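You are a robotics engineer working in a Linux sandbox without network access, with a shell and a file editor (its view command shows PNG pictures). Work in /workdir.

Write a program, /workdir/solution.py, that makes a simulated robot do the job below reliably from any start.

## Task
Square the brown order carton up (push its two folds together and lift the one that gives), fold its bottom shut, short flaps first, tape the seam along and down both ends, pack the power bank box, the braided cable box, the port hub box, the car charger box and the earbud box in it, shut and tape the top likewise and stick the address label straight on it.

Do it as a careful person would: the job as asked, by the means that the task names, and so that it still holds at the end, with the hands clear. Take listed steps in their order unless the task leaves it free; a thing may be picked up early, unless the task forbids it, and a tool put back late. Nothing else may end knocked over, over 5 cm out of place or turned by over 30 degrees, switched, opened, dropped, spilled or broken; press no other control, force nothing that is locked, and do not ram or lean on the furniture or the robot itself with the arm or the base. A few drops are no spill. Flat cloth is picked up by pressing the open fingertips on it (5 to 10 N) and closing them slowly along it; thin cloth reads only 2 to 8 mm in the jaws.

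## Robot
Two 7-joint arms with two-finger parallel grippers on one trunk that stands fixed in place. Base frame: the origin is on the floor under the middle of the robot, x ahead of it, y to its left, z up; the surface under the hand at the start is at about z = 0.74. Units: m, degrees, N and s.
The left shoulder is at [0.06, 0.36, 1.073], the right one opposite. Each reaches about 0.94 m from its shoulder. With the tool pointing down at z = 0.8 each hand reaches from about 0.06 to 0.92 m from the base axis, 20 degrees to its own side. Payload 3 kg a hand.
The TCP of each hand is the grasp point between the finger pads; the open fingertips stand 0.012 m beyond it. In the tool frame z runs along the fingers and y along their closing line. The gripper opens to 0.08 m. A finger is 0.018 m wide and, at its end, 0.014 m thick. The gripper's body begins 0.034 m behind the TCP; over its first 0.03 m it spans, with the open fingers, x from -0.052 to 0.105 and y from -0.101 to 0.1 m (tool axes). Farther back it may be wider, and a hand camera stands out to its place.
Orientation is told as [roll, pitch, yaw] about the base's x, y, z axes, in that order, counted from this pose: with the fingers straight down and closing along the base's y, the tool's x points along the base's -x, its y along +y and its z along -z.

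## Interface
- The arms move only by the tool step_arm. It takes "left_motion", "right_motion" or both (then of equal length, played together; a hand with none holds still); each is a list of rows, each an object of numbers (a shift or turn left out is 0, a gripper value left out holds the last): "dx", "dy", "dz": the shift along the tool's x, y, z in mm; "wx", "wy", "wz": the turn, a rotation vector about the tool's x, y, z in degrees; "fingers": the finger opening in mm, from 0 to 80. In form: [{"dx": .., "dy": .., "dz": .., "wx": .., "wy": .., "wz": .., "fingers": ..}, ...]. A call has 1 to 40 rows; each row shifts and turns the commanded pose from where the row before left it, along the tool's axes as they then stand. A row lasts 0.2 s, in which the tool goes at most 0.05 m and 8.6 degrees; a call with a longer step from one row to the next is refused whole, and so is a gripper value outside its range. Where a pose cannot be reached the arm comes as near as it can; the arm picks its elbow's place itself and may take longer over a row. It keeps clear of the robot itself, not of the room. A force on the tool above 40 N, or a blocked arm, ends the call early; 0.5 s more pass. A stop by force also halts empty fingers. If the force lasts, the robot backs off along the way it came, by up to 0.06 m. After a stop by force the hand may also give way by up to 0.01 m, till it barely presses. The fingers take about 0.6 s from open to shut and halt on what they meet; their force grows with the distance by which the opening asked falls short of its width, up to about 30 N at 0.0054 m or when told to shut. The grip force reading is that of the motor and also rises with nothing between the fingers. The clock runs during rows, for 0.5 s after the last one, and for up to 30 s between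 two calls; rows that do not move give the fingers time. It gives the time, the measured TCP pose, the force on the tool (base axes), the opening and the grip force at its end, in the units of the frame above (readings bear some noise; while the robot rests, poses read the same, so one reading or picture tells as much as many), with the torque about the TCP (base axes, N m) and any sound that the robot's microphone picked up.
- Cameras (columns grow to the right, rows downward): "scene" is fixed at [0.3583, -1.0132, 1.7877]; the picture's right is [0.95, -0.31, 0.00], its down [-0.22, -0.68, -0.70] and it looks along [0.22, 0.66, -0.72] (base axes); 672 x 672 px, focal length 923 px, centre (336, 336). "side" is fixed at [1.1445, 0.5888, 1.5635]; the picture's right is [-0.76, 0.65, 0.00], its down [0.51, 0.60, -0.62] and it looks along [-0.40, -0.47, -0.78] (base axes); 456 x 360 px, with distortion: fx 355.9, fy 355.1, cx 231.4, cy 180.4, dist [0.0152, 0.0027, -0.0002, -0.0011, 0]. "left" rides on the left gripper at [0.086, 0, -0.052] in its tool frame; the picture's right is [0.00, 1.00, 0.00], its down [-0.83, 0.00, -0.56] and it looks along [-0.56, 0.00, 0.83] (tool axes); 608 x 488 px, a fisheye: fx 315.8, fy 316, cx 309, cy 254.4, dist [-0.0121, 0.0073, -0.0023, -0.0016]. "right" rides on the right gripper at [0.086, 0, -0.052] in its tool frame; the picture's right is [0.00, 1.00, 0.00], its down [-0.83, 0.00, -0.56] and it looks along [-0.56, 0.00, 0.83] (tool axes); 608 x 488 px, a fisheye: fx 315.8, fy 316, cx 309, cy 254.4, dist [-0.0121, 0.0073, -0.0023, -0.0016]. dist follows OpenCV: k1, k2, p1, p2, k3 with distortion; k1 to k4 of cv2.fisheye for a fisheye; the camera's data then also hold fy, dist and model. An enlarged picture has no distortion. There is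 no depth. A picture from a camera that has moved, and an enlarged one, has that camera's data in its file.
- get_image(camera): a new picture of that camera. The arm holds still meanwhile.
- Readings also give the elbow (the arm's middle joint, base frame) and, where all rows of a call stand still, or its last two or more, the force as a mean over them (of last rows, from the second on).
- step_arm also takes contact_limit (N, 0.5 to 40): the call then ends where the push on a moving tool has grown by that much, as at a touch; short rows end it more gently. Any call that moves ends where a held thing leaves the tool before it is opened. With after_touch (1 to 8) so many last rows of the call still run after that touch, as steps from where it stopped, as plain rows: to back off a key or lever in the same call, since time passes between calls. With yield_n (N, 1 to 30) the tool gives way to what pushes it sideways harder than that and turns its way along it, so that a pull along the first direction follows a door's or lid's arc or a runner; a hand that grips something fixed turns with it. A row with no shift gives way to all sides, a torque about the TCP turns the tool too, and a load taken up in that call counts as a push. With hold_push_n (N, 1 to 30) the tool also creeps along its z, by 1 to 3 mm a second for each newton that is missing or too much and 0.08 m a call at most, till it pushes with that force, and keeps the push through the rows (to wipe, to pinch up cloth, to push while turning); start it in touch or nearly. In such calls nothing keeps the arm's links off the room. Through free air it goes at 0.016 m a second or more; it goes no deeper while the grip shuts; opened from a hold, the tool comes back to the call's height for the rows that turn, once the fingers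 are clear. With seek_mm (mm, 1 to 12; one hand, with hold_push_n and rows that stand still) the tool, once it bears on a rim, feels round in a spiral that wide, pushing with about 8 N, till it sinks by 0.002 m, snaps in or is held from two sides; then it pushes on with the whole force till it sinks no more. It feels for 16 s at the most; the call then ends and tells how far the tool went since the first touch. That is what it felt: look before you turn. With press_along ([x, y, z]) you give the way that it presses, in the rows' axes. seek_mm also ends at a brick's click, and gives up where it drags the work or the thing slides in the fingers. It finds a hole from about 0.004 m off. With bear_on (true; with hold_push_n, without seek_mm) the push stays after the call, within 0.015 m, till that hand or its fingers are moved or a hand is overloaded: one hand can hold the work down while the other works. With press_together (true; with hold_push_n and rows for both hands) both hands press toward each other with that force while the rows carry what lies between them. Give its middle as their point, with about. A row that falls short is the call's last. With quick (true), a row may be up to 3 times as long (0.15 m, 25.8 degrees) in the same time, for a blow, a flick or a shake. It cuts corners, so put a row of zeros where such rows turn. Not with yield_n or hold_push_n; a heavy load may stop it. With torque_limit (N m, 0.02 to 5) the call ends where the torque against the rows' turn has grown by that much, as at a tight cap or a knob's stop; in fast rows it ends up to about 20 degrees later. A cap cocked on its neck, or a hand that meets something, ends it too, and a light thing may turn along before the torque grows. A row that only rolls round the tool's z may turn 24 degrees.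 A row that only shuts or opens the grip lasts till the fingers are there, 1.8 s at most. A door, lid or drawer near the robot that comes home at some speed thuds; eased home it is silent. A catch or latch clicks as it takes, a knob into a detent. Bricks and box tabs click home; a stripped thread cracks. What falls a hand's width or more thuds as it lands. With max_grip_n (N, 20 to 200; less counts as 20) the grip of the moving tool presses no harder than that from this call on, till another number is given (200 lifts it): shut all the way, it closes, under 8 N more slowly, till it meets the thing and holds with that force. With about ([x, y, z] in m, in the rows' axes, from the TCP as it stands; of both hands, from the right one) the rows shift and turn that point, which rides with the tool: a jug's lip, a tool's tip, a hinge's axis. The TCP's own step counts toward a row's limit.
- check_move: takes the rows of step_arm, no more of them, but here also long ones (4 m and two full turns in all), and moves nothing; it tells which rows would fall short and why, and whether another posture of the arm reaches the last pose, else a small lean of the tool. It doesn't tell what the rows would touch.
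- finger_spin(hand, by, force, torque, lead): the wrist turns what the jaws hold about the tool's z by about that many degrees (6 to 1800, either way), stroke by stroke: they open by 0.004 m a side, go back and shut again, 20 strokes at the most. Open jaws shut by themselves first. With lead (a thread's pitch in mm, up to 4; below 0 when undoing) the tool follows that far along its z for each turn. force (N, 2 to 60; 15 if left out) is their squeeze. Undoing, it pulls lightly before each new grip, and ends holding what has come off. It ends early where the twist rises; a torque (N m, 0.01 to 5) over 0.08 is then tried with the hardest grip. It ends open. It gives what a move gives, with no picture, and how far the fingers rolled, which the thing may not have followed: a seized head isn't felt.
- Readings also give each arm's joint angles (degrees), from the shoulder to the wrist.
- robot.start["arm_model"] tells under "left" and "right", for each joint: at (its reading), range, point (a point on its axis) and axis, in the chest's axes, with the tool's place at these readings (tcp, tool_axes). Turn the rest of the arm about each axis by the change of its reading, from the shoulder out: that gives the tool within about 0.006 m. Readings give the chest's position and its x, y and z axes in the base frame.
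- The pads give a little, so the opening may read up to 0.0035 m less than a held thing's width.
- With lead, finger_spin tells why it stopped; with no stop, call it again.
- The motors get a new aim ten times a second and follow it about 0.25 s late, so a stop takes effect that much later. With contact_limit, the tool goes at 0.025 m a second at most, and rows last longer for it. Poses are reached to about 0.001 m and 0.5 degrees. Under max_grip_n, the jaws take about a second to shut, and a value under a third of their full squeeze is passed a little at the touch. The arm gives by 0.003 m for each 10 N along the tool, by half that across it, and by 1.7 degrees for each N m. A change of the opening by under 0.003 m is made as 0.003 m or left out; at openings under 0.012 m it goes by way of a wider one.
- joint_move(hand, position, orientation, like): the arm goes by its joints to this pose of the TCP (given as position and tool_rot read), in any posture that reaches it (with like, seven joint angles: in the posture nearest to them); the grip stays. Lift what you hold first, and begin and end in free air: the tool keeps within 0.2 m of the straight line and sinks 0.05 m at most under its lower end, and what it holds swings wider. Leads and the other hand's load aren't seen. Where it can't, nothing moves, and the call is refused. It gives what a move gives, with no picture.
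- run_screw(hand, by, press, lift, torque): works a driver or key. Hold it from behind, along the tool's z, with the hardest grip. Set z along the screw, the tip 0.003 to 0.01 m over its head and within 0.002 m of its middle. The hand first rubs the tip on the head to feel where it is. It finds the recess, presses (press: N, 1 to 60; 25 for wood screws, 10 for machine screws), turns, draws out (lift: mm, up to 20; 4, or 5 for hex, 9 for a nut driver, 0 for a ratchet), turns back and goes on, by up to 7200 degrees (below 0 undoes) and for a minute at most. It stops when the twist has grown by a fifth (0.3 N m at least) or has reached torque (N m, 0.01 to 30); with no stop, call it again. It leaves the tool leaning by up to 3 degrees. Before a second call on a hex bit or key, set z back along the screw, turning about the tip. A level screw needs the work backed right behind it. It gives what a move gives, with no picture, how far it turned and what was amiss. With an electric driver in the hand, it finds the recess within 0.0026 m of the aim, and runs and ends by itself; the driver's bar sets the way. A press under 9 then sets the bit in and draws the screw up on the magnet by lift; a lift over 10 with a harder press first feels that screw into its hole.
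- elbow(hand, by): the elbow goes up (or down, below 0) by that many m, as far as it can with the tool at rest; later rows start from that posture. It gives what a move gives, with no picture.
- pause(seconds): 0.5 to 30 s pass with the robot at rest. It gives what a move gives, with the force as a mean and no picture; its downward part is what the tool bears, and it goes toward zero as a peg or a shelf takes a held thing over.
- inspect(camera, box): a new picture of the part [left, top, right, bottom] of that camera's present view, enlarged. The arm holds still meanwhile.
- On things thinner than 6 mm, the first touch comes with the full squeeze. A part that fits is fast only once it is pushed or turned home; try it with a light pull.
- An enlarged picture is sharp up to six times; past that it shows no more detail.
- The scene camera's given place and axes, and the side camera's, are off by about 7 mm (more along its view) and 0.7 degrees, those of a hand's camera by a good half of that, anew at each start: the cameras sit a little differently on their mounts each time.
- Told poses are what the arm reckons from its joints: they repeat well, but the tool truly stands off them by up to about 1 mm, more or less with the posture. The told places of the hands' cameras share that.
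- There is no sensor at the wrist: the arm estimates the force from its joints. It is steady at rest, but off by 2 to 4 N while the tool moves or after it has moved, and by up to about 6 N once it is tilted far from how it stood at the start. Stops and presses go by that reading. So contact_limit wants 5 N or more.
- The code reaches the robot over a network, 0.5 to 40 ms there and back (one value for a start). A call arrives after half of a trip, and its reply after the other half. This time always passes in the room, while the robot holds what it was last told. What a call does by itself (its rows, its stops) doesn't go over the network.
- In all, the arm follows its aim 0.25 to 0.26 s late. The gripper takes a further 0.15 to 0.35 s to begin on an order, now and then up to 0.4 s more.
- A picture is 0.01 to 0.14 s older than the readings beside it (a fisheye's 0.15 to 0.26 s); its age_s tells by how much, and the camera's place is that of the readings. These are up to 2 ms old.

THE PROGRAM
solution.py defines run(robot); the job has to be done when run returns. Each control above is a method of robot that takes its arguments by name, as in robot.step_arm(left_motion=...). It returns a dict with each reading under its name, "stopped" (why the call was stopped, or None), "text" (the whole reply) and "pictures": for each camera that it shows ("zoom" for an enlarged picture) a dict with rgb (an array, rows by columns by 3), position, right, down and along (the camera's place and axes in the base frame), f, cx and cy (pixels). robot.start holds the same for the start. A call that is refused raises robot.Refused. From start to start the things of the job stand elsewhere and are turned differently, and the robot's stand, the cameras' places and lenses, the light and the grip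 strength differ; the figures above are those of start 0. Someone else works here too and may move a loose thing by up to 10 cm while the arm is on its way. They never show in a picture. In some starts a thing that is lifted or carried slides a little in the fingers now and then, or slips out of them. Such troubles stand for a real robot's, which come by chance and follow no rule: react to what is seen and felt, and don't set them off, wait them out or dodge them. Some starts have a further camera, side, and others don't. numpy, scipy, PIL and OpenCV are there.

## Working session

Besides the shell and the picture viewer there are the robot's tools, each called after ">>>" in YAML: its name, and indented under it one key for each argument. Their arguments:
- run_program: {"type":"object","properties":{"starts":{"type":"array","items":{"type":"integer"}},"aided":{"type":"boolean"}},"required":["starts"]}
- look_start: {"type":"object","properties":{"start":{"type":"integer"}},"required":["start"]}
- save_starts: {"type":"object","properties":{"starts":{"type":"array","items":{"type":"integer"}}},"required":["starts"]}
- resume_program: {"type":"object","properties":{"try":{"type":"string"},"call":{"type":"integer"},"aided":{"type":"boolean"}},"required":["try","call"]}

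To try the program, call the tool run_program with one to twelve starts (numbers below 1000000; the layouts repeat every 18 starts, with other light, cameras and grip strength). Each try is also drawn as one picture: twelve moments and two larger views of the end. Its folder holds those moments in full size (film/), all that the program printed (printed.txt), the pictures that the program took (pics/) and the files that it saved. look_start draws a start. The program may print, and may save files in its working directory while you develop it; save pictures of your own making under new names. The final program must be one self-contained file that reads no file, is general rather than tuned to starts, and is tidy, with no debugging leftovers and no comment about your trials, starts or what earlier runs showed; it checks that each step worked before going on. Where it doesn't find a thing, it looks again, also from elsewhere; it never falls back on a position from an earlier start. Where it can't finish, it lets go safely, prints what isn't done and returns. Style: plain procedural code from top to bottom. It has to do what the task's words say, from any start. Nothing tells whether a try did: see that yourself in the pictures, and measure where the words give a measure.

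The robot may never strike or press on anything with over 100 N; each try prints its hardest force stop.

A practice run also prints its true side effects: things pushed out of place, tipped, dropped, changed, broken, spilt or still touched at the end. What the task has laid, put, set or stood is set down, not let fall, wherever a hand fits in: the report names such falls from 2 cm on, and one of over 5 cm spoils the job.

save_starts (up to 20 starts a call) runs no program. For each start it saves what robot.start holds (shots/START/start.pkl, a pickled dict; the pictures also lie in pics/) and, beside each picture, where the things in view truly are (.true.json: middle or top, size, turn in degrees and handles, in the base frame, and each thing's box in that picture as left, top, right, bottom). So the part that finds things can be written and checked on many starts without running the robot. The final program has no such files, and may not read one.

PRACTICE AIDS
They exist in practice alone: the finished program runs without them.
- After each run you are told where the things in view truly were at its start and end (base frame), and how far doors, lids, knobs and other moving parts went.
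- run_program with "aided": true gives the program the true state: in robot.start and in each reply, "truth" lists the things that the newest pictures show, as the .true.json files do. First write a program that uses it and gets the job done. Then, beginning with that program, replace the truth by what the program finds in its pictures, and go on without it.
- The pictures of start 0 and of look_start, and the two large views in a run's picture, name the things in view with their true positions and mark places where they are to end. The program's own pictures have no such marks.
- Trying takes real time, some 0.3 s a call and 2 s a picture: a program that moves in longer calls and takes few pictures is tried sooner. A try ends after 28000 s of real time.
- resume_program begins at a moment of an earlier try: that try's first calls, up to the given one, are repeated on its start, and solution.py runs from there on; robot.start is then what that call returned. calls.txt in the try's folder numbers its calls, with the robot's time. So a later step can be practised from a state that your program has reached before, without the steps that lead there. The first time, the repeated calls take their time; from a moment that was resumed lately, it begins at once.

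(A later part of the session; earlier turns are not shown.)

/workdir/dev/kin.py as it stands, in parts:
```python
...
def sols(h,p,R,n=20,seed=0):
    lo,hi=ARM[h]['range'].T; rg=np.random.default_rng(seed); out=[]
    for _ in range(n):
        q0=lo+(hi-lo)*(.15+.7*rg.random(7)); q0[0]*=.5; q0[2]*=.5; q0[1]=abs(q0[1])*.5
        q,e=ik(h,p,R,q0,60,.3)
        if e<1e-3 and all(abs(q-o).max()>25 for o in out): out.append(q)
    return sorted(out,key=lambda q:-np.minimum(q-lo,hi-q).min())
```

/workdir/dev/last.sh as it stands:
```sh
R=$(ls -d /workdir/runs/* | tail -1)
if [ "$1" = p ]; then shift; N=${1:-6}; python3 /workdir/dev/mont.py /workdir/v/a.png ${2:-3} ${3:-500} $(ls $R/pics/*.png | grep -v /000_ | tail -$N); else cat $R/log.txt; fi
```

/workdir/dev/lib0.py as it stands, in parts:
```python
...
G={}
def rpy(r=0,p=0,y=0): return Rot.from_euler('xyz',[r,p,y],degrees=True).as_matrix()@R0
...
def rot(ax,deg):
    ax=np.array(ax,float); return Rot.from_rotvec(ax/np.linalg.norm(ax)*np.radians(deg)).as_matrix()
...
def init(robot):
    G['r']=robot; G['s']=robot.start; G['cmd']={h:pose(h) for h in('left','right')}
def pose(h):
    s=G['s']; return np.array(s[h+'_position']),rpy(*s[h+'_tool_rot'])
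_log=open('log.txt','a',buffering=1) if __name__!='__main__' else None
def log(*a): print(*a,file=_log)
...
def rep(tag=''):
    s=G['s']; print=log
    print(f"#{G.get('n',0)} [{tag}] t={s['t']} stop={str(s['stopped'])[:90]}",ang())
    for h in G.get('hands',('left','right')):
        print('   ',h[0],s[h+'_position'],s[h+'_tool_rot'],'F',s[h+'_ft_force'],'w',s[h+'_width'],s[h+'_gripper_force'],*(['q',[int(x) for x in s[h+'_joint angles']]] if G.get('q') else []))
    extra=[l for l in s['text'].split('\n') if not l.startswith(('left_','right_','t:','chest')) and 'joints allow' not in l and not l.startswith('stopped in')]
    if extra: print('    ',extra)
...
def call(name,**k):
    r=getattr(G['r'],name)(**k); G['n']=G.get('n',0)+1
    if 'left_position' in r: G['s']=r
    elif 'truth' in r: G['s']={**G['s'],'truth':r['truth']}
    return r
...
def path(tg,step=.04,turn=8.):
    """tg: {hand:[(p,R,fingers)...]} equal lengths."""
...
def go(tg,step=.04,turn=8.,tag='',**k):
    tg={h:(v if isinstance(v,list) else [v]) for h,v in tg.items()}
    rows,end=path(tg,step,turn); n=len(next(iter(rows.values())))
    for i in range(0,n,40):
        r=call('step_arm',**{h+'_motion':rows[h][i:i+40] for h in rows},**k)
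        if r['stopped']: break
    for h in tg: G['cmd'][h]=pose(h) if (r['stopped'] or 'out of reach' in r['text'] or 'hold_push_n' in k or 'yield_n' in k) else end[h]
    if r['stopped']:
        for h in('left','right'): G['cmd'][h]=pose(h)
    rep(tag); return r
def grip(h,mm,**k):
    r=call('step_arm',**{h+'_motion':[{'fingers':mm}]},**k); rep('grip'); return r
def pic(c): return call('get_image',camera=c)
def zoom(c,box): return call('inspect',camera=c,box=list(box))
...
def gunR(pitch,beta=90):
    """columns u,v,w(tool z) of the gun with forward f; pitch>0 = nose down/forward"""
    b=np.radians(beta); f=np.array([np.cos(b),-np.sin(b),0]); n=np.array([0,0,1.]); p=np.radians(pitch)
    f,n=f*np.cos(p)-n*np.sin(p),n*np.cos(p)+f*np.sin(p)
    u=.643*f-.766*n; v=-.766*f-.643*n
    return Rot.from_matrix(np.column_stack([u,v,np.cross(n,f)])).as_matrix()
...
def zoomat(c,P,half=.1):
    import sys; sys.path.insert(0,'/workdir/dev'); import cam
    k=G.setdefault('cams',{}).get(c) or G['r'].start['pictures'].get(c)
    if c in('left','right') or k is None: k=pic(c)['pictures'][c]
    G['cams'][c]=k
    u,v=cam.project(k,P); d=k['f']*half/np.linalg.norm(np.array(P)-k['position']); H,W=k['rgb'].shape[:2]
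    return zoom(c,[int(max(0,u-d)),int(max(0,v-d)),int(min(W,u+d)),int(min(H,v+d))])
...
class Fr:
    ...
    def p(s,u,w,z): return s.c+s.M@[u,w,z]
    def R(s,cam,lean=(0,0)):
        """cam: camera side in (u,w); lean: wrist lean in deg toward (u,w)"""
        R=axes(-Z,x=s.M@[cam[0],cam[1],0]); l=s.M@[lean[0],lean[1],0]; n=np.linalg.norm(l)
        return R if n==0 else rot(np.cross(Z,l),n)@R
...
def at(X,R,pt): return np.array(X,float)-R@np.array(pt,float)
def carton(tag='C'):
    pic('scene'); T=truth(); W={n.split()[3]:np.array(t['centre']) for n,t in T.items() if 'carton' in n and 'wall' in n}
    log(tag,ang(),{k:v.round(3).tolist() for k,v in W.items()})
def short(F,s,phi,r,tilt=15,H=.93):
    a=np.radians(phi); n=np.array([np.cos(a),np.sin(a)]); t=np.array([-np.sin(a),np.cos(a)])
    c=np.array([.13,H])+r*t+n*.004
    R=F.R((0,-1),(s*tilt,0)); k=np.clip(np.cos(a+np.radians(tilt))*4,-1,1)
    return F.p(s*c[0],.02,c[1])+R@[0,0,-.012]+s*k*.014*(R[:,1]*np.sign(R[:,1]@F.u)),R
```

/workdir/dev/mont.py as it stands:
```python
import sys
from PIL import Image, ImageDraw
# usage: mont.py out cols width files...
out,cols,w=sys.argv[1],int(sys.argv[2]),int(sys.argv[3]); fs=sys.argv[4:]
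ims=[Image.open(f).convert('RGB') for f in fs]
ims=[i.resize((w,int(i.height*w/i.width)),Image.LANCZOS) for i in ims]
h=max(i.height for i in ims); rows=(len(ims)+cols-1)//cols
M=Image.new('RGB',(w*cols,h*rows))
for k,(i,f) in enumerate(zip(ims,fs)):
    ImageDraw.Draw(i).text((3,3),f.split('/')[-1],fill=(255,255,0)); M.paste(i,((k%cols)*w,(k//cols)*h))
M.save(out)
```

```bash
cd /workdir; sh dev/last.sh; tail -1 runs/031*/calls.txt; sh dev/last.sh p 6 3 450
```

```text
#1 [] t=91.8 stop=None bB=-0.2 bW=89.6 fB=-0.1 lB=0.0 lW=90.4 rB=-1.4 rT=-0.0 rW=90.4 C=[0.61, -0.065, 0.881] y-45.0 t90
    l [0.6015, 0.1274, 1.0612] [-11.4, -2.1, 22.9] F [0.5, 1.5, 0.2] w 0.0 19.0 q [-18, 4, 41, 119, 5, 48, 41]
    r [0.7729, -0.1128, 1.061] [14.6, -7.4, 68.2] F [-1.8, -0.1, 1.9] w 0.0 18.8 q [12, 60, 9, 24, 7, 101, -50]
     ['right hand out of reach, approached as far as the arm can: row 9 (row 9: the arm is stretched; short by 0.003 m and 2.0 degrees)']
#2 [] t=92.5 stop=None bB=-0.2 bW=89.6 fB=-0.1 lB=0.0 lT=0.0 lW=90.4 rB=-1.4 rW=90.4 C=[0.61, -0.065, 0.881] y-45.0 t90
    l [0.5972, 0.1283, 1.0538] [-12.0, -2.0, 25.7] F [1.1, 1.5, 1.7] w 0.0 19.1 q [-18, 3, 41, 121, 6, 46, 43]
    r [0.7741, -0.1128, 1.0565] [14.5, -6.8, 66.8] F [-1.3, -0.6, 1.0] w 0.0 19.6 q [12, 62, 9, 22, 6, 102, -49]
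     ['right hand out of reach, approached as far as the arm can: row 1 (row 1: the arm is stretched; short by 0.005 m and 2.0 degrees)']
C bB=-0.2 bW=89.6 fB=-0.1 lB=0.0 lT=0.0 lW=90.4 rB=-1.4 rW=90.4 C=[0.61, -0.065, 0.881] y-45.0 t90 {'left': [0.582, 0.094, 0.881], 'right': [0.768, -0.093, 0.881], 'back': [0.739, 0.066, 0.881]}
#4 [] t=94.0 stop=stopped in row 5 (left hand): the force on the tool passed its limit at 55 N (the readings bB=-0.2 bW=91.8 fB=-0.1 lB=0.8 lW=88.2 rB=3.4 rT=-0.0 rW=88.2 C=[0.613, -0.062, 0.881] y-44.0 t90
    l [0.6148, 0.1078, 1.0325] [-15.0, -2.6, 36.8] F [0.2, 1.5, 10.5] w 0.0094 0.1 q [-17, 8, 42, 120, -1, 38, 60]
    r [0.7688, -0.0891, 1.0313] [14.7, -3.5, 55.5] F [-0.1, -0.4, 5.2] w 0.0 19.1 q [11, 53, 12, 43, 4, 90, -36]
     ['stops so far: 1, the hardest at 55 N']
C bB=-0.2 bW=91.8 fB=-0.1 lB=0.8 lW=88.2 rB=3.4 rT=-0.0 rW=88.2 C=[0.613, -0.062, 0.881] y-44.0 t90 {'right': [0.773, -0.09, 0.881], 'left': [0.584, 0.094, 0.881], 'back': [0.745, 0.066, 0.881]}
#6 [] t=95.8 stop=None bB=-0.2 bW=95.6 fB=-0.1 lB=1.2 lT=0.0 lW=84.4 rB=1.3 rW=84.4 C=[0.613, -0.105, 0.881] y-56.0 t90
    l [0.6876, 0.0148, 1.0352] [0.3, 0.2, 44.9] F [0.9, -0.9, -0.8] w 0.0 0.1 q [5, 36, 33, 76, -19, 72, 83]
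    r [0.6395, -0.2481, 1.0476] [0.2, -0.6, 45.3] F [0.1, 0.2, 0.7] w 0.0 19.0 q [4, 8, 7, 111, 0, 59, -34]
     ['stops so far: 1, the hardest at 55 N']
#7 [] t=97.6 stop=stopped in row 7 (left hand): the force on the tool passed its limit at 40 N (the readings bB=-0.9 bT=0.4 bW=95.7 fB=-0.6 lB=8.6 lT=0.0 lW=84.3 rB=0.8 C=[0.614, -0.103, 0.881] y-56.0 t90
    l [0.6886, 0.0142, 0.982] [2.3, -0.5, 44.7] F [0.6, -0.3, 1.8] w 0.0 0.0 q [7, 40, 30, 77, -21, 69, 84]
    r [0.6409, -0.248, 1.0478] [0.2, -0.4, 45.4] F [0.4, 1.1, 0.2] w 0.0 18.6 q [4, 8, 7, 111, 0, 60, -34]
     ['stops so far: 2, the hardest at 55 N']
C bB=-0.9 bT=0.4 bW=95.7 fB=-0.6 lB=8.6 lT=0.0 lW=84.3 rB=0.8 C=[0.614, -0.103, 0.881] y-56.0 t90 {'left': [0.621, 0.05, 0.881], 'back': [0.775, -0.015, 0.881]}
#9 [] t=100.0 stop=None bB=-1.0 bT=1.5 bW=92.2 fT=0.8 lB=100.0 lT=0.0 lW=87.8 rW=87.8 C=[0.577, -0.047, 0.921] y-58.0 t91
    l [0.6897, 0.0136, 0.8998] [-0.5, 0.0, 45.0] F [0.4, -0.5, 3.1] w 0.0 0.1 q [7, 44, 27, 84, -22, 57, 85]
    r [0.6406, -0.2483, 1.0476] [0.3, -0.4, 45.4] F [-0.8, 0.4, 1.3] w 0.0 19.2 q [4, 8, 7, 111, 0, 60, -34]
     ['stops so far: 2, the hardest at 55 N']
C bB=-1.0 bT=1.5 bW=92.2 fT=0.8 lB=100.0 lT=0.0 lW=87.8 rW=87.8 C=[0.577, -0.047, 0.921] y-58.0 t91 {'back': [0.737, 0.043, 0.921], 'left': [0.594, 0.101, 0.867], 'right': [0.721, -0.105, 0.974]}
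#11 [] t=101.1 stop=None bB=-1.0 bT=1.3 bW=91.0 fT=1.0 lB=107.0 lT=0.0 lW=89.0 rW=89.0 C=[0.579, -0.051, 0.919] y-57.0 t90
    l [0.6901, 0.0128, 0.8885] [-0.5, 0.0, 45.0] F [0.5, 0.7, 3.6] w 0.0 0.0 q [7, 45, 27, 84, -23, 55, 86]
    r [0.6407, -0.2483, 1.0475] [0.3, -0.4, 45.4] F [-0.8, 0.4, 1.3] w 0.0 18.7 q [4, 8, 7, 111, 0, 60, -34]
     ['stops so far: 2, the hardest at 55 N']
C bB=-1.0 bT=1.3 bW=91.0 fT=1.0 lB=107.1 lT=0.0 lW=89.0 rW=89.0 C=[0.579, -0.051, 0.919] y-57.0 t90 {'back': [0.735, 0.046, 0.919], 'left': [0.591, 0.1, 0.869], 'right': [0.724, -0.105, 0.969]}
#14 [] t=113.7 stop=None bB=-1.0 bT=1.4 bW=90.8 fB=-1.3 lB=57.9 lW=89.2 rB=0.7 rW=89.2 C=[0.605, -0.083, 0.881] y-50.0 t90
    l [0.6894, 0.0149, 1.0391] [-0.7, 0.1, 45.0] F [-0.5, 0.8, -0.5] w 0.0 0.0 q [6, 35, 31, 77, -18, 71, 83]
    r [0.6409, -0.2483, 1.0474] [0.3, -0.3, 45.4] F [-0.7, -0.1, -0.7] w 0.0 18.4 q [4, 8, 7, 111, 0, 60, -34]
     ['stops so far: 2, the hardest at 55 N']
C bB=-1.0 bT=1.4 bW=90.8 fB=-1.3 lB=57.9 lW=89.2 rB=0.7 rW=89.2 C=[0.605, -0.083, 0.881] y-50.0 t90 {'back': [0.749, 0.033, 0.881], 'left': [0.593, 0.077, 0.881], 'right': [0.761, -0.127, 0.881]}
60 113.7 s get_image
```

View /workdir/v/a.png

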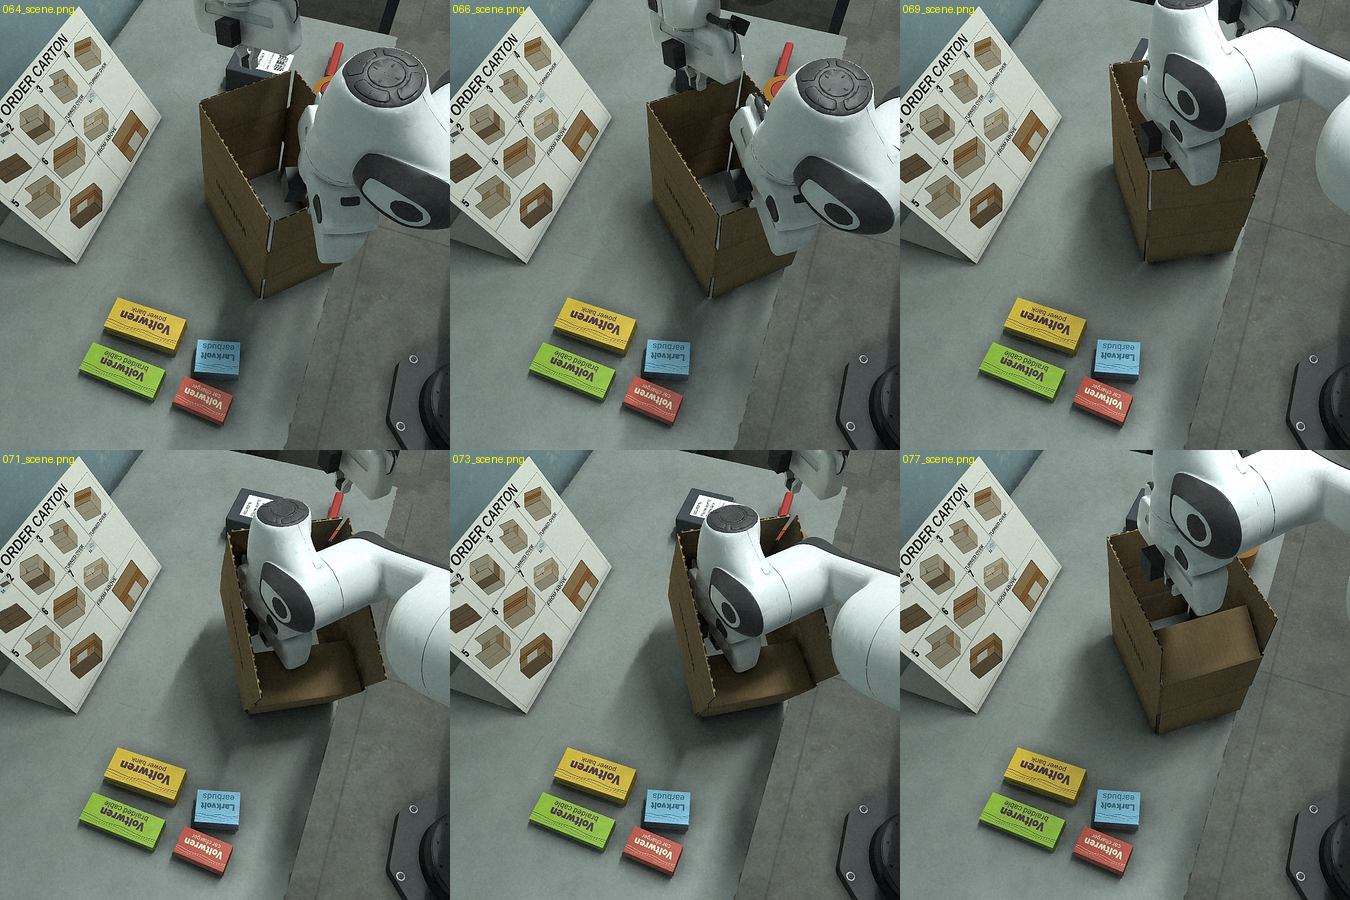

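```bash
cd /workdir; cat > dev/reach.py <<'E'
import sys; sys.path.insert(0,'/workdir/dev')
src=open('/workdir/dev/lib0.py').read().replace("_log=open('log.txt','a',buffering=1) if __name__!='__main__' else None","_log=None"); exec(src)
SH={'left':np.array([.06,.36,1.073]),'right':np.array([.06,-.36,1.073])}
def reach(h,p,R):
    d=p-.21*R[:,2]-SH[h]; a=d@R[:,2]; r=np.linalg.norm(d-a*R[:,2]); return np.hypot(a,r-.088)
RO=np.array([.186,.032,.010]); FL=np.diag([-1.,-1,1])
def gun(roller,pitch,beta): R=gunR(pitch,beta); return roller-R@RO,R@FL
if __name__=='__main__':
    import kin
    print('fail',reach('right',np.array([.7729,-.1128,1.061]),rpy(14.6,-7.4,68.2)), reach('right',np.array([0.7688, -0.0891, 1.0313]),rpy(14.7, -3.5, 55.5)))
    for b in (45,55,65,75,90):
        F=Fr((.67,0),b); o=[]
        for t in (0,-10): o.append(reach('right',F.p(.165,.02,1.05),F.R((0,-1),(t,0))))
        o.append(reach('right',*short(F,1,50,.06,15)))
        o.append(reach('left',F.p(-.07,.085,1.05),F.R((-1,0))))
        o.append(reach('left',F.p(.028,0,.94),F.R((0,-1),(-16,30))))
        o.append(reach('left',F.p(.028,.02,1.04),F.R((0,-1),(-16,30))))
        g=[kin.sols('right',*gun(F.p(u,0,z),pi,b),n=10) for u,z,pi in((.15,.87,55),(.13,.95,20),(-.15,.87,-25))]
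        print(b,np.round(o,3),[x[0].round().astype(int).tolist() if x else None for x in g])
E
python3 dev/reach.py
```

```text
fail 0.7202329957276954 0.7136078461659894
45 [0.721 0.704 0.704 0.611 0.629 0.65 ] [[-20, 38, 35, 95, 121, 40, 42], [-18, 19, 41, 109, 138, 35, 3], [85, 25, -27, 122, -161, 54, -65]]
55 [0.696 0.685 0.679 0.629 0.648 0.673] [[-34, 37, 49, 104, 137, 36, 22], [45, 12, -26, 114, 156, 39, 4], [68, 30, -9, 110, -148, 53, -81]]
65 [0.67  0.665 0.652 0.647 0.666 0.694] [[-29, 25, 40, 116, 157, 43, 16], None, [76, 41, -20, 96, -130, 48, -88]]
75 [0.643 0.644 0.625 0.665 0.684 0.715] [None, None, [78, 52, -28, 80, -110, 44, -99]]
90 [0.601 0.613 0.583 0.691 0.708 0.742] [[48, 6, -32, 137, -160, 53, 6], [43, 3, -14, 126, -138, 46, -51], [67, 71, -25, 46, -84, 51, -125]]
```

```bash
cd /workdir; python3 - <<'E'
s=open('dev/lib0.py').read()
s=s.replace("""    rep(tag); return r
def grip""","""    rep(tag)
    if (r['stopped'] and 'contact_limit' not in k or 'out of reach' in r['text'] or 'would meet' in r['text']) and not G.get('loose'): carton('ABORT'); raise SystemExit
    return r
def grip""")
s=s.replace("for k,v in W.items()})","for k,v in W.items()} if G.get('walls') else '')")
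open('dev/lib0.py','w').write(s)
E
cat > dev/e1.py <<'E'
def run(robot):
    try: main(robot)
    except SystemExit: pass
def main(robot):
    init(robot); G['q']=1
    for b in (45,49,53):
        F=Fr((.675-(b-45)/8*.005,0),b)
        go({'left':(F.p(-.06,.092,1.008 if b<53 else 1.002),F.R((-1,0))),'right':(F.p(.0966,-.092,1.008 if b<53 else 1.002),F.R((1,0),(20,0)))},step=.01)
    go({'left':(None,None,30),'right':(None,None,30)})
    go({h:(pose(h)[0]+[0,0,.05],None) for h in('left','right')}); carton()
    up=lambda x,d: (x[0]+[0,0,d],x[1],0)
    a,b=short(F,-1,-15,.07,0),short(F,1,-15,.07,0)
    go({'left':[up(a,.04)],'right':[up(b,.04)]})
    xs=[(-15,.07,0),(0,.07,0),(15,.07,5),(30,.065,10),(45,.06),(60,.05),(70,.047),(78,.045)]
    go({'left':[short(F,-1,*x) for x in xs],'right':[short(F,1,*x) for x in xs]},step=.01); carton()
    xs=[(60,.05),(40,.06),(20,.08,10),(10,.11,5)]
    go({'left':[short(F,-1,*x) for x in xs],'right':[short(F,1,*x) for x in xs]},step=.02); carton()
    R=F.R((0,-1))
    go({'right':(F.p(.15,-.2,1.06),R),'left':(F.p(0,.02,1.04),R)})
    go({'left':(F.p(0,.02,.93),R)},step=.015); carton()
    go({'left':(F.p(0,.02,.90),R)},step=.01); carton()
    go({'left':(F.p(0,.02,.888),R)},step=.005); carton()
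    call('pause',seconds=10)
    go({'left':(F.p(0,.02,1.04),R)},step=.02); carton()
E
cat dev/lib0.py dev/e1.py > solution.py
```

```text
(no output)
```

>>> resume_program:
  try: "030_start11"
  call: 40
  aided: true

```text
start 11: the program ran to its end; ended at 118 s after 21 calls; force stops 0; side effects: none; picture: runs/032_start11/film.png
truly, at the start (base frame, m): brown order carton middle [0.73, 0.09, 0.742], turned -90.0 degrees; power bank box middle [0.825, 0.285, 0.758], turned 1.0 degrees; brown order carton inside top [0.685, 0.09, 0.833], turned -90.0 degrees; braided cable box middle [0.83, 0.372, 0.753], turned -1.0 degrees; port hub box middle [0.81, -0.28, 0.754], turned 1.0 degrees; car charger box middle [0.68, 0.372, 0.758], turned -2.0 degrees; earbud box middle [0.685, 0.285, 0.759], turned 2.0 degrees; address label middle [0.815, -0.405, 0.815], turned -90.0 degrees; brown order carton left bottom flap middle [0.638, 0.13, 0.749], turned to 0.0 degrees (shut 90.0, open 0.0); brown order carton back bottom flap middle [0.634, -0.09, 0.752], turned to 0.0 degrees (shut 90.0, open 0.0); brown order carton right bottom flap middle [0.638, -0.13, 0.745], turned to -0.0 degrees (shut 90.0, open 0.0); brown order carton front bottom flap middle [0.634, 0.09, 0.742], turned to 0.0 degrees (shut 90.0, open 0.0); brown order carton back wall middle [0.73, -0.09, 0.752], turned to 178.0 degrees (shut 90.0, open 0.0); brown order carton left wall middle [0.73, 0.13, 0.749], turned to 2.0 degrees (shut 90.0, open 0.0); brown order carton back top flap middle [0.826, -0.09, 0.752], turned to 0.0 degrees (shut 90.0, open 0.0); red tape gun middle [0.646, -0.416, 0.769], turned 92.0 degrees
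truly, at the end (base frame, m): brown order carton middle [0.593, -0.047, 0.881], turned -53.0 degrees; power bank box middle [0.825, 0.285, 0.758], turned 1.0 degrees; brown order carton inside top [0.666, 0.008, 0.926], turned -53.0 degrees; braided cable box middle [0.83, 0.372, 0.753], turned -1.0 degrees; port hub box middle [0.81, -0.28, 0.754], turned 1.0 degrees; car charger box middle [0.68, 0.372, 0.758], turned -2.0 degrees; earbud box middle [0.681, 0.299, 0.759], turned 16.0 degrees; address label middle [0.815, -0.405, 0.815], turned -90.0 degrees; brown order carton back bottom flap middle [0.74, 0.063, 0.978], turned to -0.0 degrees (shut 90.0, open 0.0); brown order carton right bottom flap middle [0.724, -0.067, 0.954], turned to 55.2 degrees (shut 90.0, open 0.0); brown order carton front bottom flap middle [0.593, -0.048, 0.978], turned to -0.8 degrees (shut 90.0, open 0.0); brown order carton left bottom flap middle [0.61, 0.083, 0.954], turned to 55.6 degrees (shut 90.0, open 0.0); brown order carton back wall middle [0.74, 0.063, 0.881], turned to 90.3 degrees (shut 90.0, open 0.0); brown order carton right wall middle [0.747, -0.097, 0.881], turned to 89.7 degrees (shut 90.0, open 0.0); brown order carton left wall middle [0.587, 0.113, 0.881], turned to 89.7 degrees (shut 90.0, open 0.0); brown order carton back top flap middle [0.74, 0.063, 0.785], turned to 0.8 degrees (shut 90.0, open 0.0)
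truly, parts that move: brown order carton left bottom flap turns from 90 (shut) to 0 (open) degrees: 0 at the start, 0 to 94 on the way, 55.6 at the end; brown order carton back bottom flap turns from 90 (shut) to 0 (open) degrees: 0 at the start, -0.7 to 0 on the way, -0 at the end; brown order carton right bottom flap turns from 90 (shut) to 0 (open) degrees: -0 at the start, -1.8 to 93.6 on the way, 55.2 at the end; brown order carton front bottom flap turns from 90 (shut) to 0 (open) degrees: 0 at the start, -0.8 to 0.6 on the way, -0.8 at the end; brown order carton back wall turns from 90 (shut) to 0 (open) degrees: 178 at the start, 46.8 to 178 on the way, 90.3 at the end; brown order carton left wall turns from 90 (shut) to 0 (open) degrees: 2 at the start, 2 to 133.2 on the way, 89.7 at the end; brown order carton back top flap turns from 90 (shut) to 0 (open) degrees: 0 at the start, 0 to 0.8 on the way, 0.8 at the end; brown order carton right wall turns from 90 (shut) to 0 (open) degrees: 74.9 at the start, 74.9 to 133.2 on the way, 89.7 at the end
```

```bash
cd /workdir; sh dev/last.sh | tail -n +16; tail -1 runs/032*/calls.txt; sh dev/last.sh p 6 3 450
```

```text
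C bB=-0.0 bT=0.2 bW=89.8 fB=-0.3 lB=0.0 lW=90.2 rB=-1.5 rW=90.2 C=[0.598, -0.055, 0.881] y-53.0 t90 
#7 [] t=93.7 stop=None bB=-0.0 bW=89.8 fB=-0.3 lB=0.0 lW=90.2 rB=-1.5 rT=-0.0 rW=90.2 C=[0.598, -0.055, 0.881] y-53.0 t90
    l [0.586, 0.1447, 1.0487] [0.0, -0.1, 37.5] F [0.4, 0.6, -0.7] w 0.0 19.3 q [-12, 5, 35, 116, -4, 59, 62]
    r [0.7869, -0.1206, 1.0459] [0.6, 0.0, 36.8] F [-0.3, 0.4, 1.7] w 0.0 19.2 q [17, 46, 1, 52, 0, 81, -18]
#8 [] t=97.6 stop=None bB=-0.0 bW=90.0 fB=-0.3 lB=73.0 lW=90.1 rB=72.7 rT=-0.0 rW=90.1 C=[0.598, -0.055, 0.881] y-53.0 t90
    l [0.6338, 0.0828, 0.9562] [-14.9, 0.0, 37.4] F [-2.2, 5.6, 3.2] w 0.0 18.5 q [-9, 21, 35, 117, -9, 32, 67]
    r [0.7394, -0.0589, 0.9561] [15.4, 0.0, 37.0] F [2.1, -4.3, 3.9] w 0.0 19.1 q [15, 45, 7, 67, 9, 71, -19]
C bB=-0.0 bW=90.0 fB=-0.3 lB=73.0 lW=90.1 rB=72.7 rT=-0.0 rW=90.1 C=[0.598, -0.055, 0.881] y-53.0 t90 
#10 [] t=99.7 stop=None bB=-0.0 bW=90.1 fB=-0.3 lB=35.0 lW=89.9 rB=35.1 rT=-0.0 rW=89.9 C=[0.597, -0.054, 0.881] y-53.0 t90
    l [0.6079, 0.1161, 1.0492] [-5.0, -0.1, 37.3] F [0.4, 0.8, 0.0] w 0.0 19.3 q [-13, 9, 38, 113, -4, 54, 64]
    r [0.7647, -0.0925, 1.0475] [5.6, -0.1, 37.0] F [0.6, -0.2, 1.0] w 0.0 18.9 q [17, 43, 3, 56, 2, 81, -17]
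C bB=-0.0 bW=90.1 fB=-0.3 lB=35.0 lW=89.9 rB=35.1 rT=-0.0 rW=89.9 C=[0.597, -0.054, 0.881] y-53.0 t90 
#12 [] t=101.5 stop=None bB=-0.0 bT=0.7 bW=90.1 fB=-0.3 lB=35.0 lW=89.9 rB=35.1 rW=89.9 C=[0.597, -0.054, 0.881] y-53.0 t90
    l [0.6876, 0.0122, 1.0397] [0.1, -0.3, 37.2] F [0.2, 0.2, -0.5] w 0.0 18.7 q [4, 37, 34, 76, -21, 73, 77]
    r [0.6008, -0.2408, 1.0577] [0.5, -0.1, 37.1] F [-3.2, 1.2, -0.2] w 0.0 19.3 q [11, 1, 0, 118, 0, 59, -25]
#13 [] t=103.6 stop=None bB=-0.0 bT=0.6 bW=90.3 fB=-0.4 lB=65.1 lW=89.7 rB=65.0 rW=89.7 C=[0.593, -0.048, 0.881] y-53.0 t90
    l [0.687, 0.0118, 0.9337] [-0.1, -0.4, 37.1] F [3.1, 1.5, 6.9] w 0.0 18.8 q [5, 42, 31, 83, -23, 60, 78]
    r [0.6008, -0.2408, 1.0582] [0.5, 0.0, 37.1] F [-2.0, -0.3, -0.6] w 0.0 19.2 q [11, 1, 1, 118, 0, 60, -25]
C bB=-0.0 bT=0.6 bW=90.3 fB=-0.4 lB=65.1 lW=89.7 rB=65.0 rW=89.7 C=[0.593, -0.048, 0.881] y-53.0 t90 
#15 [] t=104.7 stop=None bB=-0.0 bT=0.8 bW=90.3 fB=-0.7 lB=85.6 lW=89.7 rB=85.5 rW=89.7 C=[0.594, -0.047, 0.881] y-53.0 t90
    l [0.6873, 0.0121, 0.9027] [0.0, -0.4, 37.2] F [0.4, 1.5, 6.1] w 0.0 19.2 q [4, 45, 31, 83, -26, 58, 80]
    r [0.6007, -0.2407, 1.0585] [0.5, 0.0, 37.1] F [-2.8, -0.5, -0.8] w 0.0 18.9 q [11, 1, 1, 118, 0, 60, -25]
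C bB=-0.0 bT=0.8 bW=90.3 fB=-0.7 lB=85.6 lW=89.7 rB=85.5 rW=89.7 C=[0.594, -0.047, 0.881] y-53.0 t90 
#17 [] t=105.8 stop=None bB=-0.0 bT=0.7 bW=90.3 fB=-0.8 lB=92.7 lW=89.7 rB=91.6 rW=89.7 C=[0.594, -0.048, 0.881] y-53.0 t90
    l [0.6873, 0.0118, 0.8937] [-0.5, -0.4, 37.1] F [-1.5, 1.6, 11.5] w 0.0 19.0 q [5, 45, 31, 84, -26, 57, 80]
    r [0.6004, -0.2408, 1.0586] [0.5, 0.0, 37.1] F [-2.8, -0.4, -0.7] w 0.0 19.5 q [11, 1, 0, 118, 0, 60, -25]
C bB=-0.0 bT=0.7 bW=90.3 fB=-0.8 lB=92.7 lW=89.7 rB=91.6 rW=89.7 C=[0.594, -0.048, 0.881] y-53.0 t90 
#20 [] t=118.5 stop=None bB=-0.0 bT=0.8 bW=90.3 fB=-0.8 lB=55.6 lW=89.7 rB=55.2 rW=89.7 C=[0.593, -0.047, 0.881] y-53.0 t90
    l [0.6865, 0.0121, 1.0404] [0.2, -0.2, 37.1] F [0.1, 0.1, -0.6] w 0.0 19.2 q [5, 36, 33, 76, -20, 73, 76]
    r [0.6008, -0.2407, 1.0583] [0.5, 0.1, 37.1] F [-2.5, 0.0, -0.6] w 0.0 18.8 q [11, 1, 1, 118, 0, 60, -25]
C bB=-0.0 bT=0.8 bW=90.3 fB=-0.8 lB=55.6 lW=89.7 rB=55.2 rW=89.7 C=[0.593, -0.047, 0.881] y-53.0 t90 
61 118.5 s get_image
```

View /workdir/v/a.png

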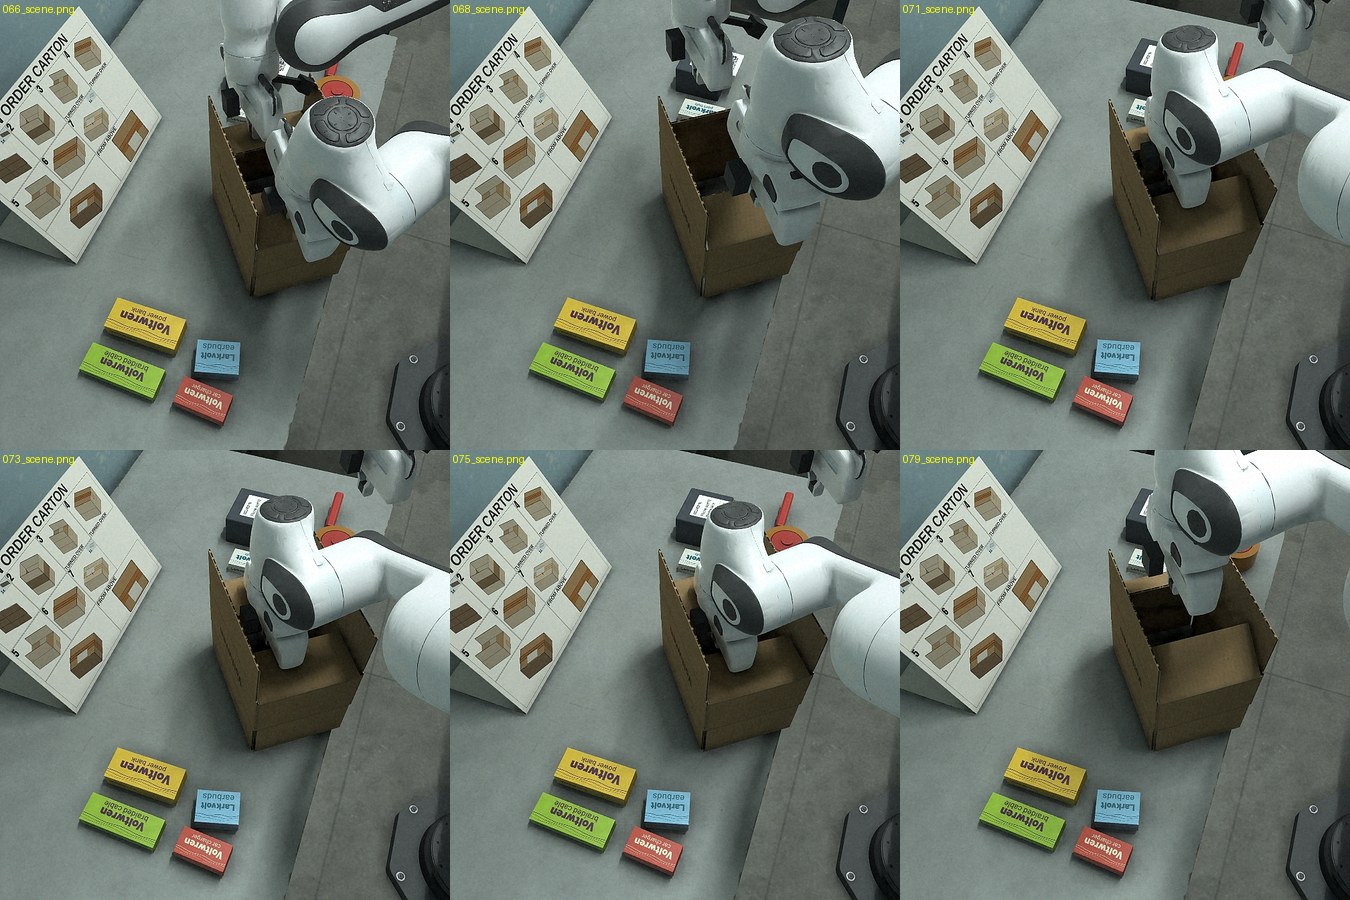

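```bash
cd /workdir; cat >> dev/lib0.py <<'E'
def longf(F,s,u,phi,r,R,pt,H=.934):
    a=np.radians(phi); n=np.array([np.cos(a),np.sin(a)]); t=np.array([-np.sin(a),np.cos(a)])
    c=np.array([.09,H])+r*t+n*.004
    return at(F.p(u,s*c[0],c[1]),R,pt),R
def run(robot):
    try: main(robot)
    except SystemExit: pass
E
cat > dev/e1.py <<'E'
def main(robot):
    init(robot); G['q']=1
    F=Fr((.666,.008),53)
    R0_=F.R((0,-1)); RH=rot(F.u,-30)@rot(F.w,-16)@R0_
    log(F.M.T@RH)
    go({'left':(F.p(.028,0,1.02),RH,80)})
    go({'left':(F.p(.028,0,.96),RH,80)},step=.01); carton()
    go({'left':(F.p(.028,0,.932),RH,80)},step=.01); carton()
    zoomat('scene',F.p(0,0,.95),.2)
    def fr(phi,r,lean):
        R=F.R((0,-1),(0,-lean)); return longf(F,-1,.09,phi,r,R,[-.009 if phi+lean<90 else .009,0,.012])
    a=fr(-15,.07,45)
    go({'right':[(a[0]-.03*F.w+[0,0,.03],a[1],0),a]},step=.02)
    go({'right':[fr(0,.07,45),fr(15,.07,50),fr(30,.07,55)]},step=.01); carton()
    go({'right':[fr(45,.07,55),fr(60,.07,55)]},step=.01); carton()
E
cat dev/lib0.py dev/e1.py > solution.py
```

```text
(no output)
```

>>> resume_program:
  try: "032_start11"
  call: 61
  aided: true

```text
start 11: the program ran to its end; ended at 129 s after 11 calls; force stops 0; side effects: order carton right bottom is still touched; order carton front bottom is still touched; order carton left bottom is still touched; picture: runs/033_start11/film.png
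truly, at the start (base frame, m): brown order carton middle [0.73, 0.09, 0.742], turned -90.0 degrees; power bank box middle [0.825, 0.285, 0.758], turned 1.0 degrees; brown order carton inside top [0.685, 0.09, 0.833], turned -90.0 degrees; braided cable box middle [0.83, 0.372, 0.753], turned -1.0 degrees; port hub box middle [0.81, -0.28, 0.754], turned 1.0 degrees; car charger box middle [0.68, 0.372, 0.758], turned -2.0 degrees; earbud box middle [0.685, 0.285, 0.759], turned 2.0 degrees; address label middle [0.815, -0.405, 0.815], turned -90.0 degrees; brown order carton left bottom flap middle [0.638, 0.13, 0.749], turned to 0.0 degrees (shut 90.0, open 0.0); brown order carton back bottom flap middle [0.634, -0.09, 0.752], turned to 0.0 degrees (shut 90.0, open 0.0); brown order carton right bottom flap middle [0.638, -0.13, 0.745], turned to -0.0 degrees (shut 90.0, open 0.0); brown order carton front bottom flap middle [0.634, 0.09, 0.742], turned to 0.0 degrees (shut 90.0, open 0.0); brown order carton back wall middle [0.73, -0.09, 0.752], turned to 178.0 degrees (shut 90.0, open 0.0); brown order carton left wall middle [0.73, 0.13, 0.749], turned to 2.0 degrees (shut 90.0, open 0.0); brown order carton back top flap middle [0.826, -0.09, 0.752], turned to 0.0 degrees (shut 90.0, open 0.0); red tape gun middle [0.646, -0.416, 0.769], turned 92.0 degrees
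truly, at the end (base frame, m): brown order carton middle [0.62, -0.029, 0.881], turned -45.0 degrees; power bank box middle [0.825, 0.285, 0.758], turned 1.0 degrees; brown order carton inside top [0.685, 0.036, 0.926], turned -45.0 degrees; braided cable box middle [0.83, 0.372, 0.753], turned -1.0 degrees; port hub box middle [0.81, -0.28, 0.754], turned 1.0 degrees; car charger box middle [0.68, 0.372, 0.758], turned -2.0 degrees; earbud box middle [0.681, 0.299, 0.759], turned 16.0 degrees; address label middle [0.815, -0.405, 0.815], turned -90.0 degrees; brown order carton right bottom flap middle [0.748, -0.025, 0.927], turned to 91.8 degrees (shut 90.0, open 0.0); brown order carton front bottom flap middle [0.633, -0.016, 0.974], turned to 23.1 degrees (shut 90.0, open 0.0); brown order carton right wall middle [0.779, -0.058, 0.881], turned to 88.8 degrees (shut 90.0, open 0.0); brown order carton left bottom flap middle [0.625, 0.095, 0.93], turned to 87.4 degrees (shut 90.0, open 0.0); brown order carton back bottom flap middle [0.753, 0.099, 0.978], turned to -1.4 degrees (shut 90.0, open 0.0); brown order carton back wall middle [0.752, 0.099, 0.881], turned to 91.2 degrees (shut 90.0, open 0.0); brown order carton front top flap middle [0.619, -0.03, 0.785], turned to -2.3 degrees (shut 90.0, open 0.0); brown order carton left wall middle [0.593, 0.128, 0.881], turned to 88.8 degrees (shut 90.0, open 0.0)
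truly, parts that move: brown order carton left bottom flap turns from 90 (shut) to 0 (open) degrees: 0 at the start, 0 to 94 on the way, 87.4 at the end; brown order carton back bottom flap turns from 90 (shut) to 0 (open) degrees: 0 at the start, -4.9 to 0 on the way, -1.4 at the end; brown order carton right bottom flap turns from 90 (shut) to 0 (open) degrees: -0 at the start, -1.5 to 93.6 on the way, 91.8 at the end; brown order carton front bottom flap turns from 90 (shut) to 0 (open) degrees: 0 at the start, -0.8 to 23.1 on the way, 23.1 at the end; brown order carton back wall turns from 90 (shut) to 0 (open) degrees: 178 at the start, 89.7 to 178 on the way, 91.2 at the end; brown order carton left wall turns from 90 (shut) to 0 (open) degrees: 2 at the start, 2 to 90.3 on the way, 88.8 at the end; brown order carton back top flap turns from 90 (shut) to 0 (open) degrees: 0 at the start, 0 to 0.8 on the way, 0.8 at the end; brown order carton right wall turns from 90 (shut) to 0 (open) degrees: 90.3 at the start, 88.8 to 90.3 on the way, 88.8 at the end
```

```bash
cd /workdir; sh dev/last.sh; tail -1 runs/033*/calls.txt; sh dev/last.sh p 6 3 450
```

```text
[[ 0.     -0.9613  0.2756]
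 [-0.866  -0.1378 -0.4806]
 [ 0.5    -0.2387 -0.8325]]
#1 [] t=120.2 stop=None bB=-0.0 bT=0.8 bW=90.3 fB=-0.8 lB=55.6 lW=89.7 rB=55.2 rW=89.7 C=[0.593, -0.047, 0.881] y-53.0 t90
    l [0.6831, -0.0136, 1.0201] [-16.2, 30.1, 36.9] F [-0.6, 3.8, 0.2] w 0.0799 0.0 q [-9, 44, 46, 80, 3, 63, 66]
    r [0.6011, -0.2405, 1.0581] [0.5, 0.1, 37.1] F [-2.1, -0.3, -0.5] w 0.0 19.2 q [11, 1, 1, 118, 0, 60, -25]
#2 [] t=121.9 stop=None bB=-0.0 bW=90.3 fB=-0.8 fT=1.1 lB=67.2 lW=89.7 rB=67.9 rW=89.7 C=[0.593, -0.047, 0.881] y-53.0 t90
    l [0.6831, -0.0148, 0.9603] [-16.2, 30.1, 36.9] F [-0.4, 2.8, 2.8] w 0.0799 0.4 q [-8, 47, 44, 83, 3, 57, 64]
    r [0.6009, -0.2407, 1.0582] [0.5, 0.1, 37.1] F [-2.3, -0.4, -0.4] w 0.0 18.1 q [11, 1, 1, 118, 0, 60, -25]
C bB=-0.0 bW=90.3 fB=-0.8 fT=1.1 lB=67.2 lW=89.7 rB=67.9 rW=89.7 C=[0.593, -0.047, 0.881] y-53.0 t90 
#4 [] t=123.0 stop=None bB=-4.7 bW=90.8 fB=-0.8 lB=84.7 lW=89.2 rB=89.0 rT=-0.0 rW=89.2 C=[0.592, -0.042, 0.881] y-53.0 t90
    l [0.6839, -0.0145, 0.9358] [-16.0, 29.3, 37.0] F [-1.5, 3.8, 7.7] w 0.0796 0.0 q [-8, 49, 44, 83, 1, 55, 64]
    r [0.6008, -0.2407, 1.0583] [0.5, 0.0, 37.1] F [-2.1, -1.0, -1.0] w 0.0 18.9 q [11, 1, 1, 118, 0, 60, -25]
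C bB=-4.7 bW=90.8 fB=-0.8 lB=84.7 lW=89.2 rB=89.0 rT=-0.0 rW=89.2 C=[0.592, -0.042, 0.881] y-53.0 t90 
#7 [] t=125.4 stop=None bB=-4.9 bW=90.8 fB=-0.8 lB=85.4 lW=89.2 rB=89.9 rT=-0.0 rW=89.2 C=[0.592, -0.042, 0.881] y-53.0 t90
    l [0.6835, -0.0143, 0.9349] [-16.0, 29.3, 37.1] F [-0.9, 2.9, 7.5] w 0.0799 0.5 q [-8, 49, 44, 83, 1, 55, 64]
    r [0.6189, -0.1405, 1.003] [-0.1, -44.9, 37.2] F [-1.7, 0.9, 1.1] w 0.0 19.2 q [24, 7, 3, 128, 91, 6, -99]
#8 [] t=127.1 stop=None bB=-1.4 bW=91.2 fB=16.3 fT=-2.3 lB=85.9 lW=88.8 rB=90.4 rW=88.8 C=[0.6, -0.038, 0.881] y-52.0 t90
    l [0.6847, -0.013, 0.9343] [-16.0, 29.9, 37.1] F [3.0, 4.3, 5.1] w 0.0799 0.3 q [-8, 50, 44, 83, 1, 55, 64]
    r [0.6608, -0.1098, 0.9989] [0.0, -55.2, 36.7] F [-6.4, -3.7, 6.5] w 0.0 19.1 q [25, 14, 0, 116, 124, 10, -131]
C bB=-1.4 bW=91.2 fB=16.3 fT=-2.3 lB=85.9 lW=88.8 rB=90.4 rW=88.8 C=[0.6, -0.038, 0.881] y-52.0 t90 
#10 [] t=128.7 stop=None bB=-1.4 bW=91.2 fB=23.1 fT=-2.3 lB=87.4 lW=88.8 rB=91.8 rW=88.8 C=[0.62, -0.029, 0.881] y-45.0 t90
    l [0.6851, -0.0123, 0.9332] [-16.1, 30.2, 37.0] F [3.9, 6.7, 3.4] w 0.0799 0.3 q [-8, 50, 44, 83, 1, 55, 63]
    r [0.6905, -0.0869, 0.9923] [0.6, -55.5, 36.7] F [-5.9, -4.4, 10.6] w 0.0 19.2 q [26, 20, 1, 109, 121, 9, -127]
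C bB=-1.4 bW=91.2 fB=23.1 fT=-2.3 lB=87.4 lW=88.8 rB=91.8 rW=88.8 C=[0.62, -0.029, 0.881] y-45.0 t90 
72 128.7 s get_image
```

View /workdir/v/a.png

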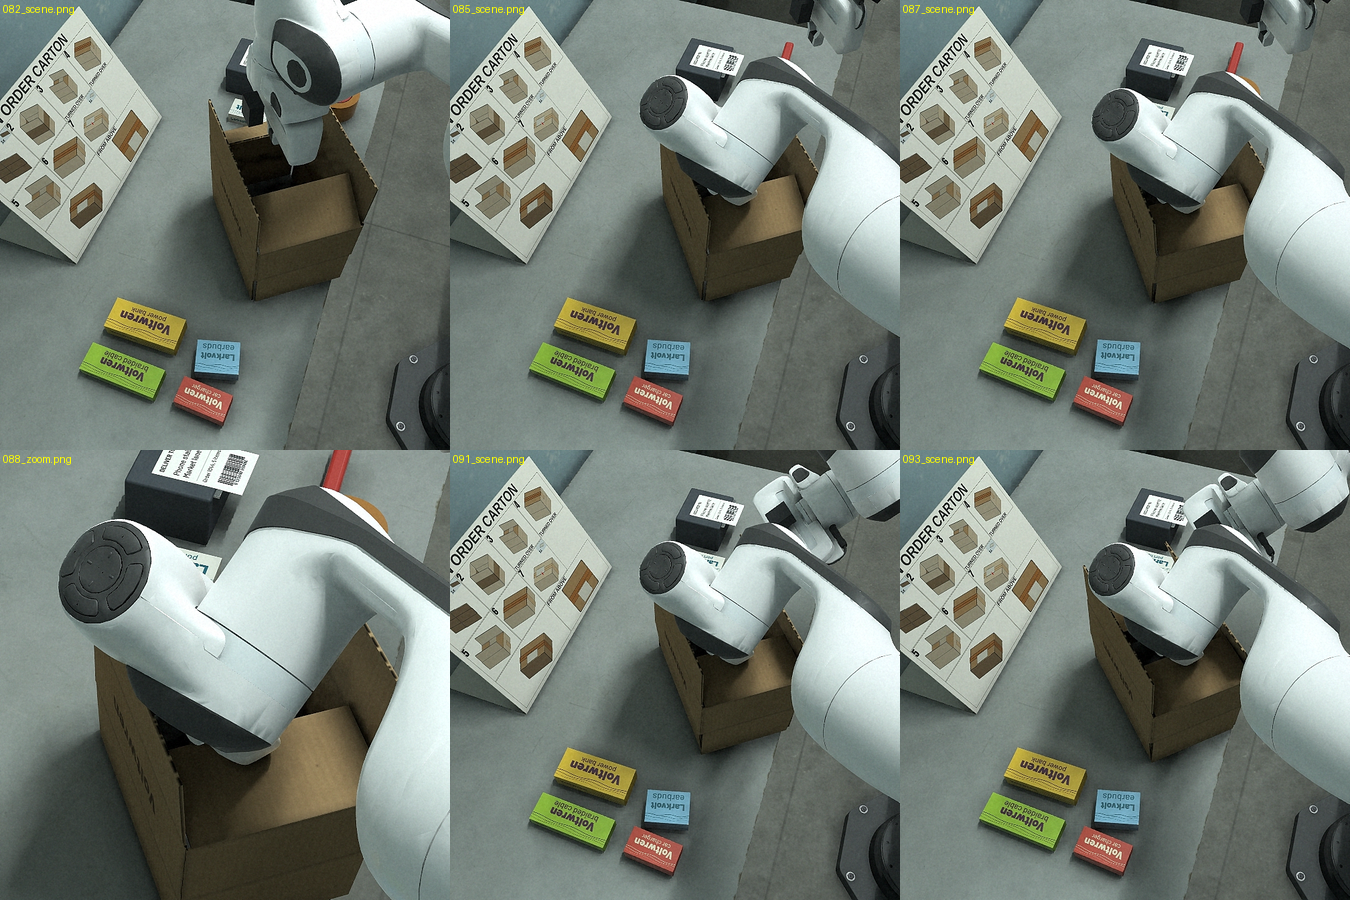

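```bash
cd /workdir; cat > dev/e1.py <<'E'
def main(robot):
    init(robot)
    F=Fr((.666,.008),53)
    R0_=F.R((0,-1)); RH=rot(F.u,-40)@rot(F.w,-16)@R0_
    go({'left':(F.p(.028,0,1.02),RH,80)})
    go({'left':(F.p(.028,-.005,.96),RH,80)},step=.01)
    go({'left':(F.p(.028,-.005,.932),RH,80)},step=.01); carton()
    def fr(phi,r,lean):
        R=F.R((0,-1),(0,-lean)); return longf(F,-1,.06,phi,r,R,[-.009 if phi+lean<90 else .009,0,.012])
    a=fr(-15,.07,65)
    go({'right':[(a[0]-.03*F.w+[0,0,.03],a[1],0),a]},step=.02)
    for p in (0,10,20,30,40,50,60):
        go({'right':[fr(p,.07,65)]},step=.005)
        if p in(20,40,60): pic('left')
E
cat dev/lib0.py dev/e1.py > solution.py
```

```text
(no output)
```

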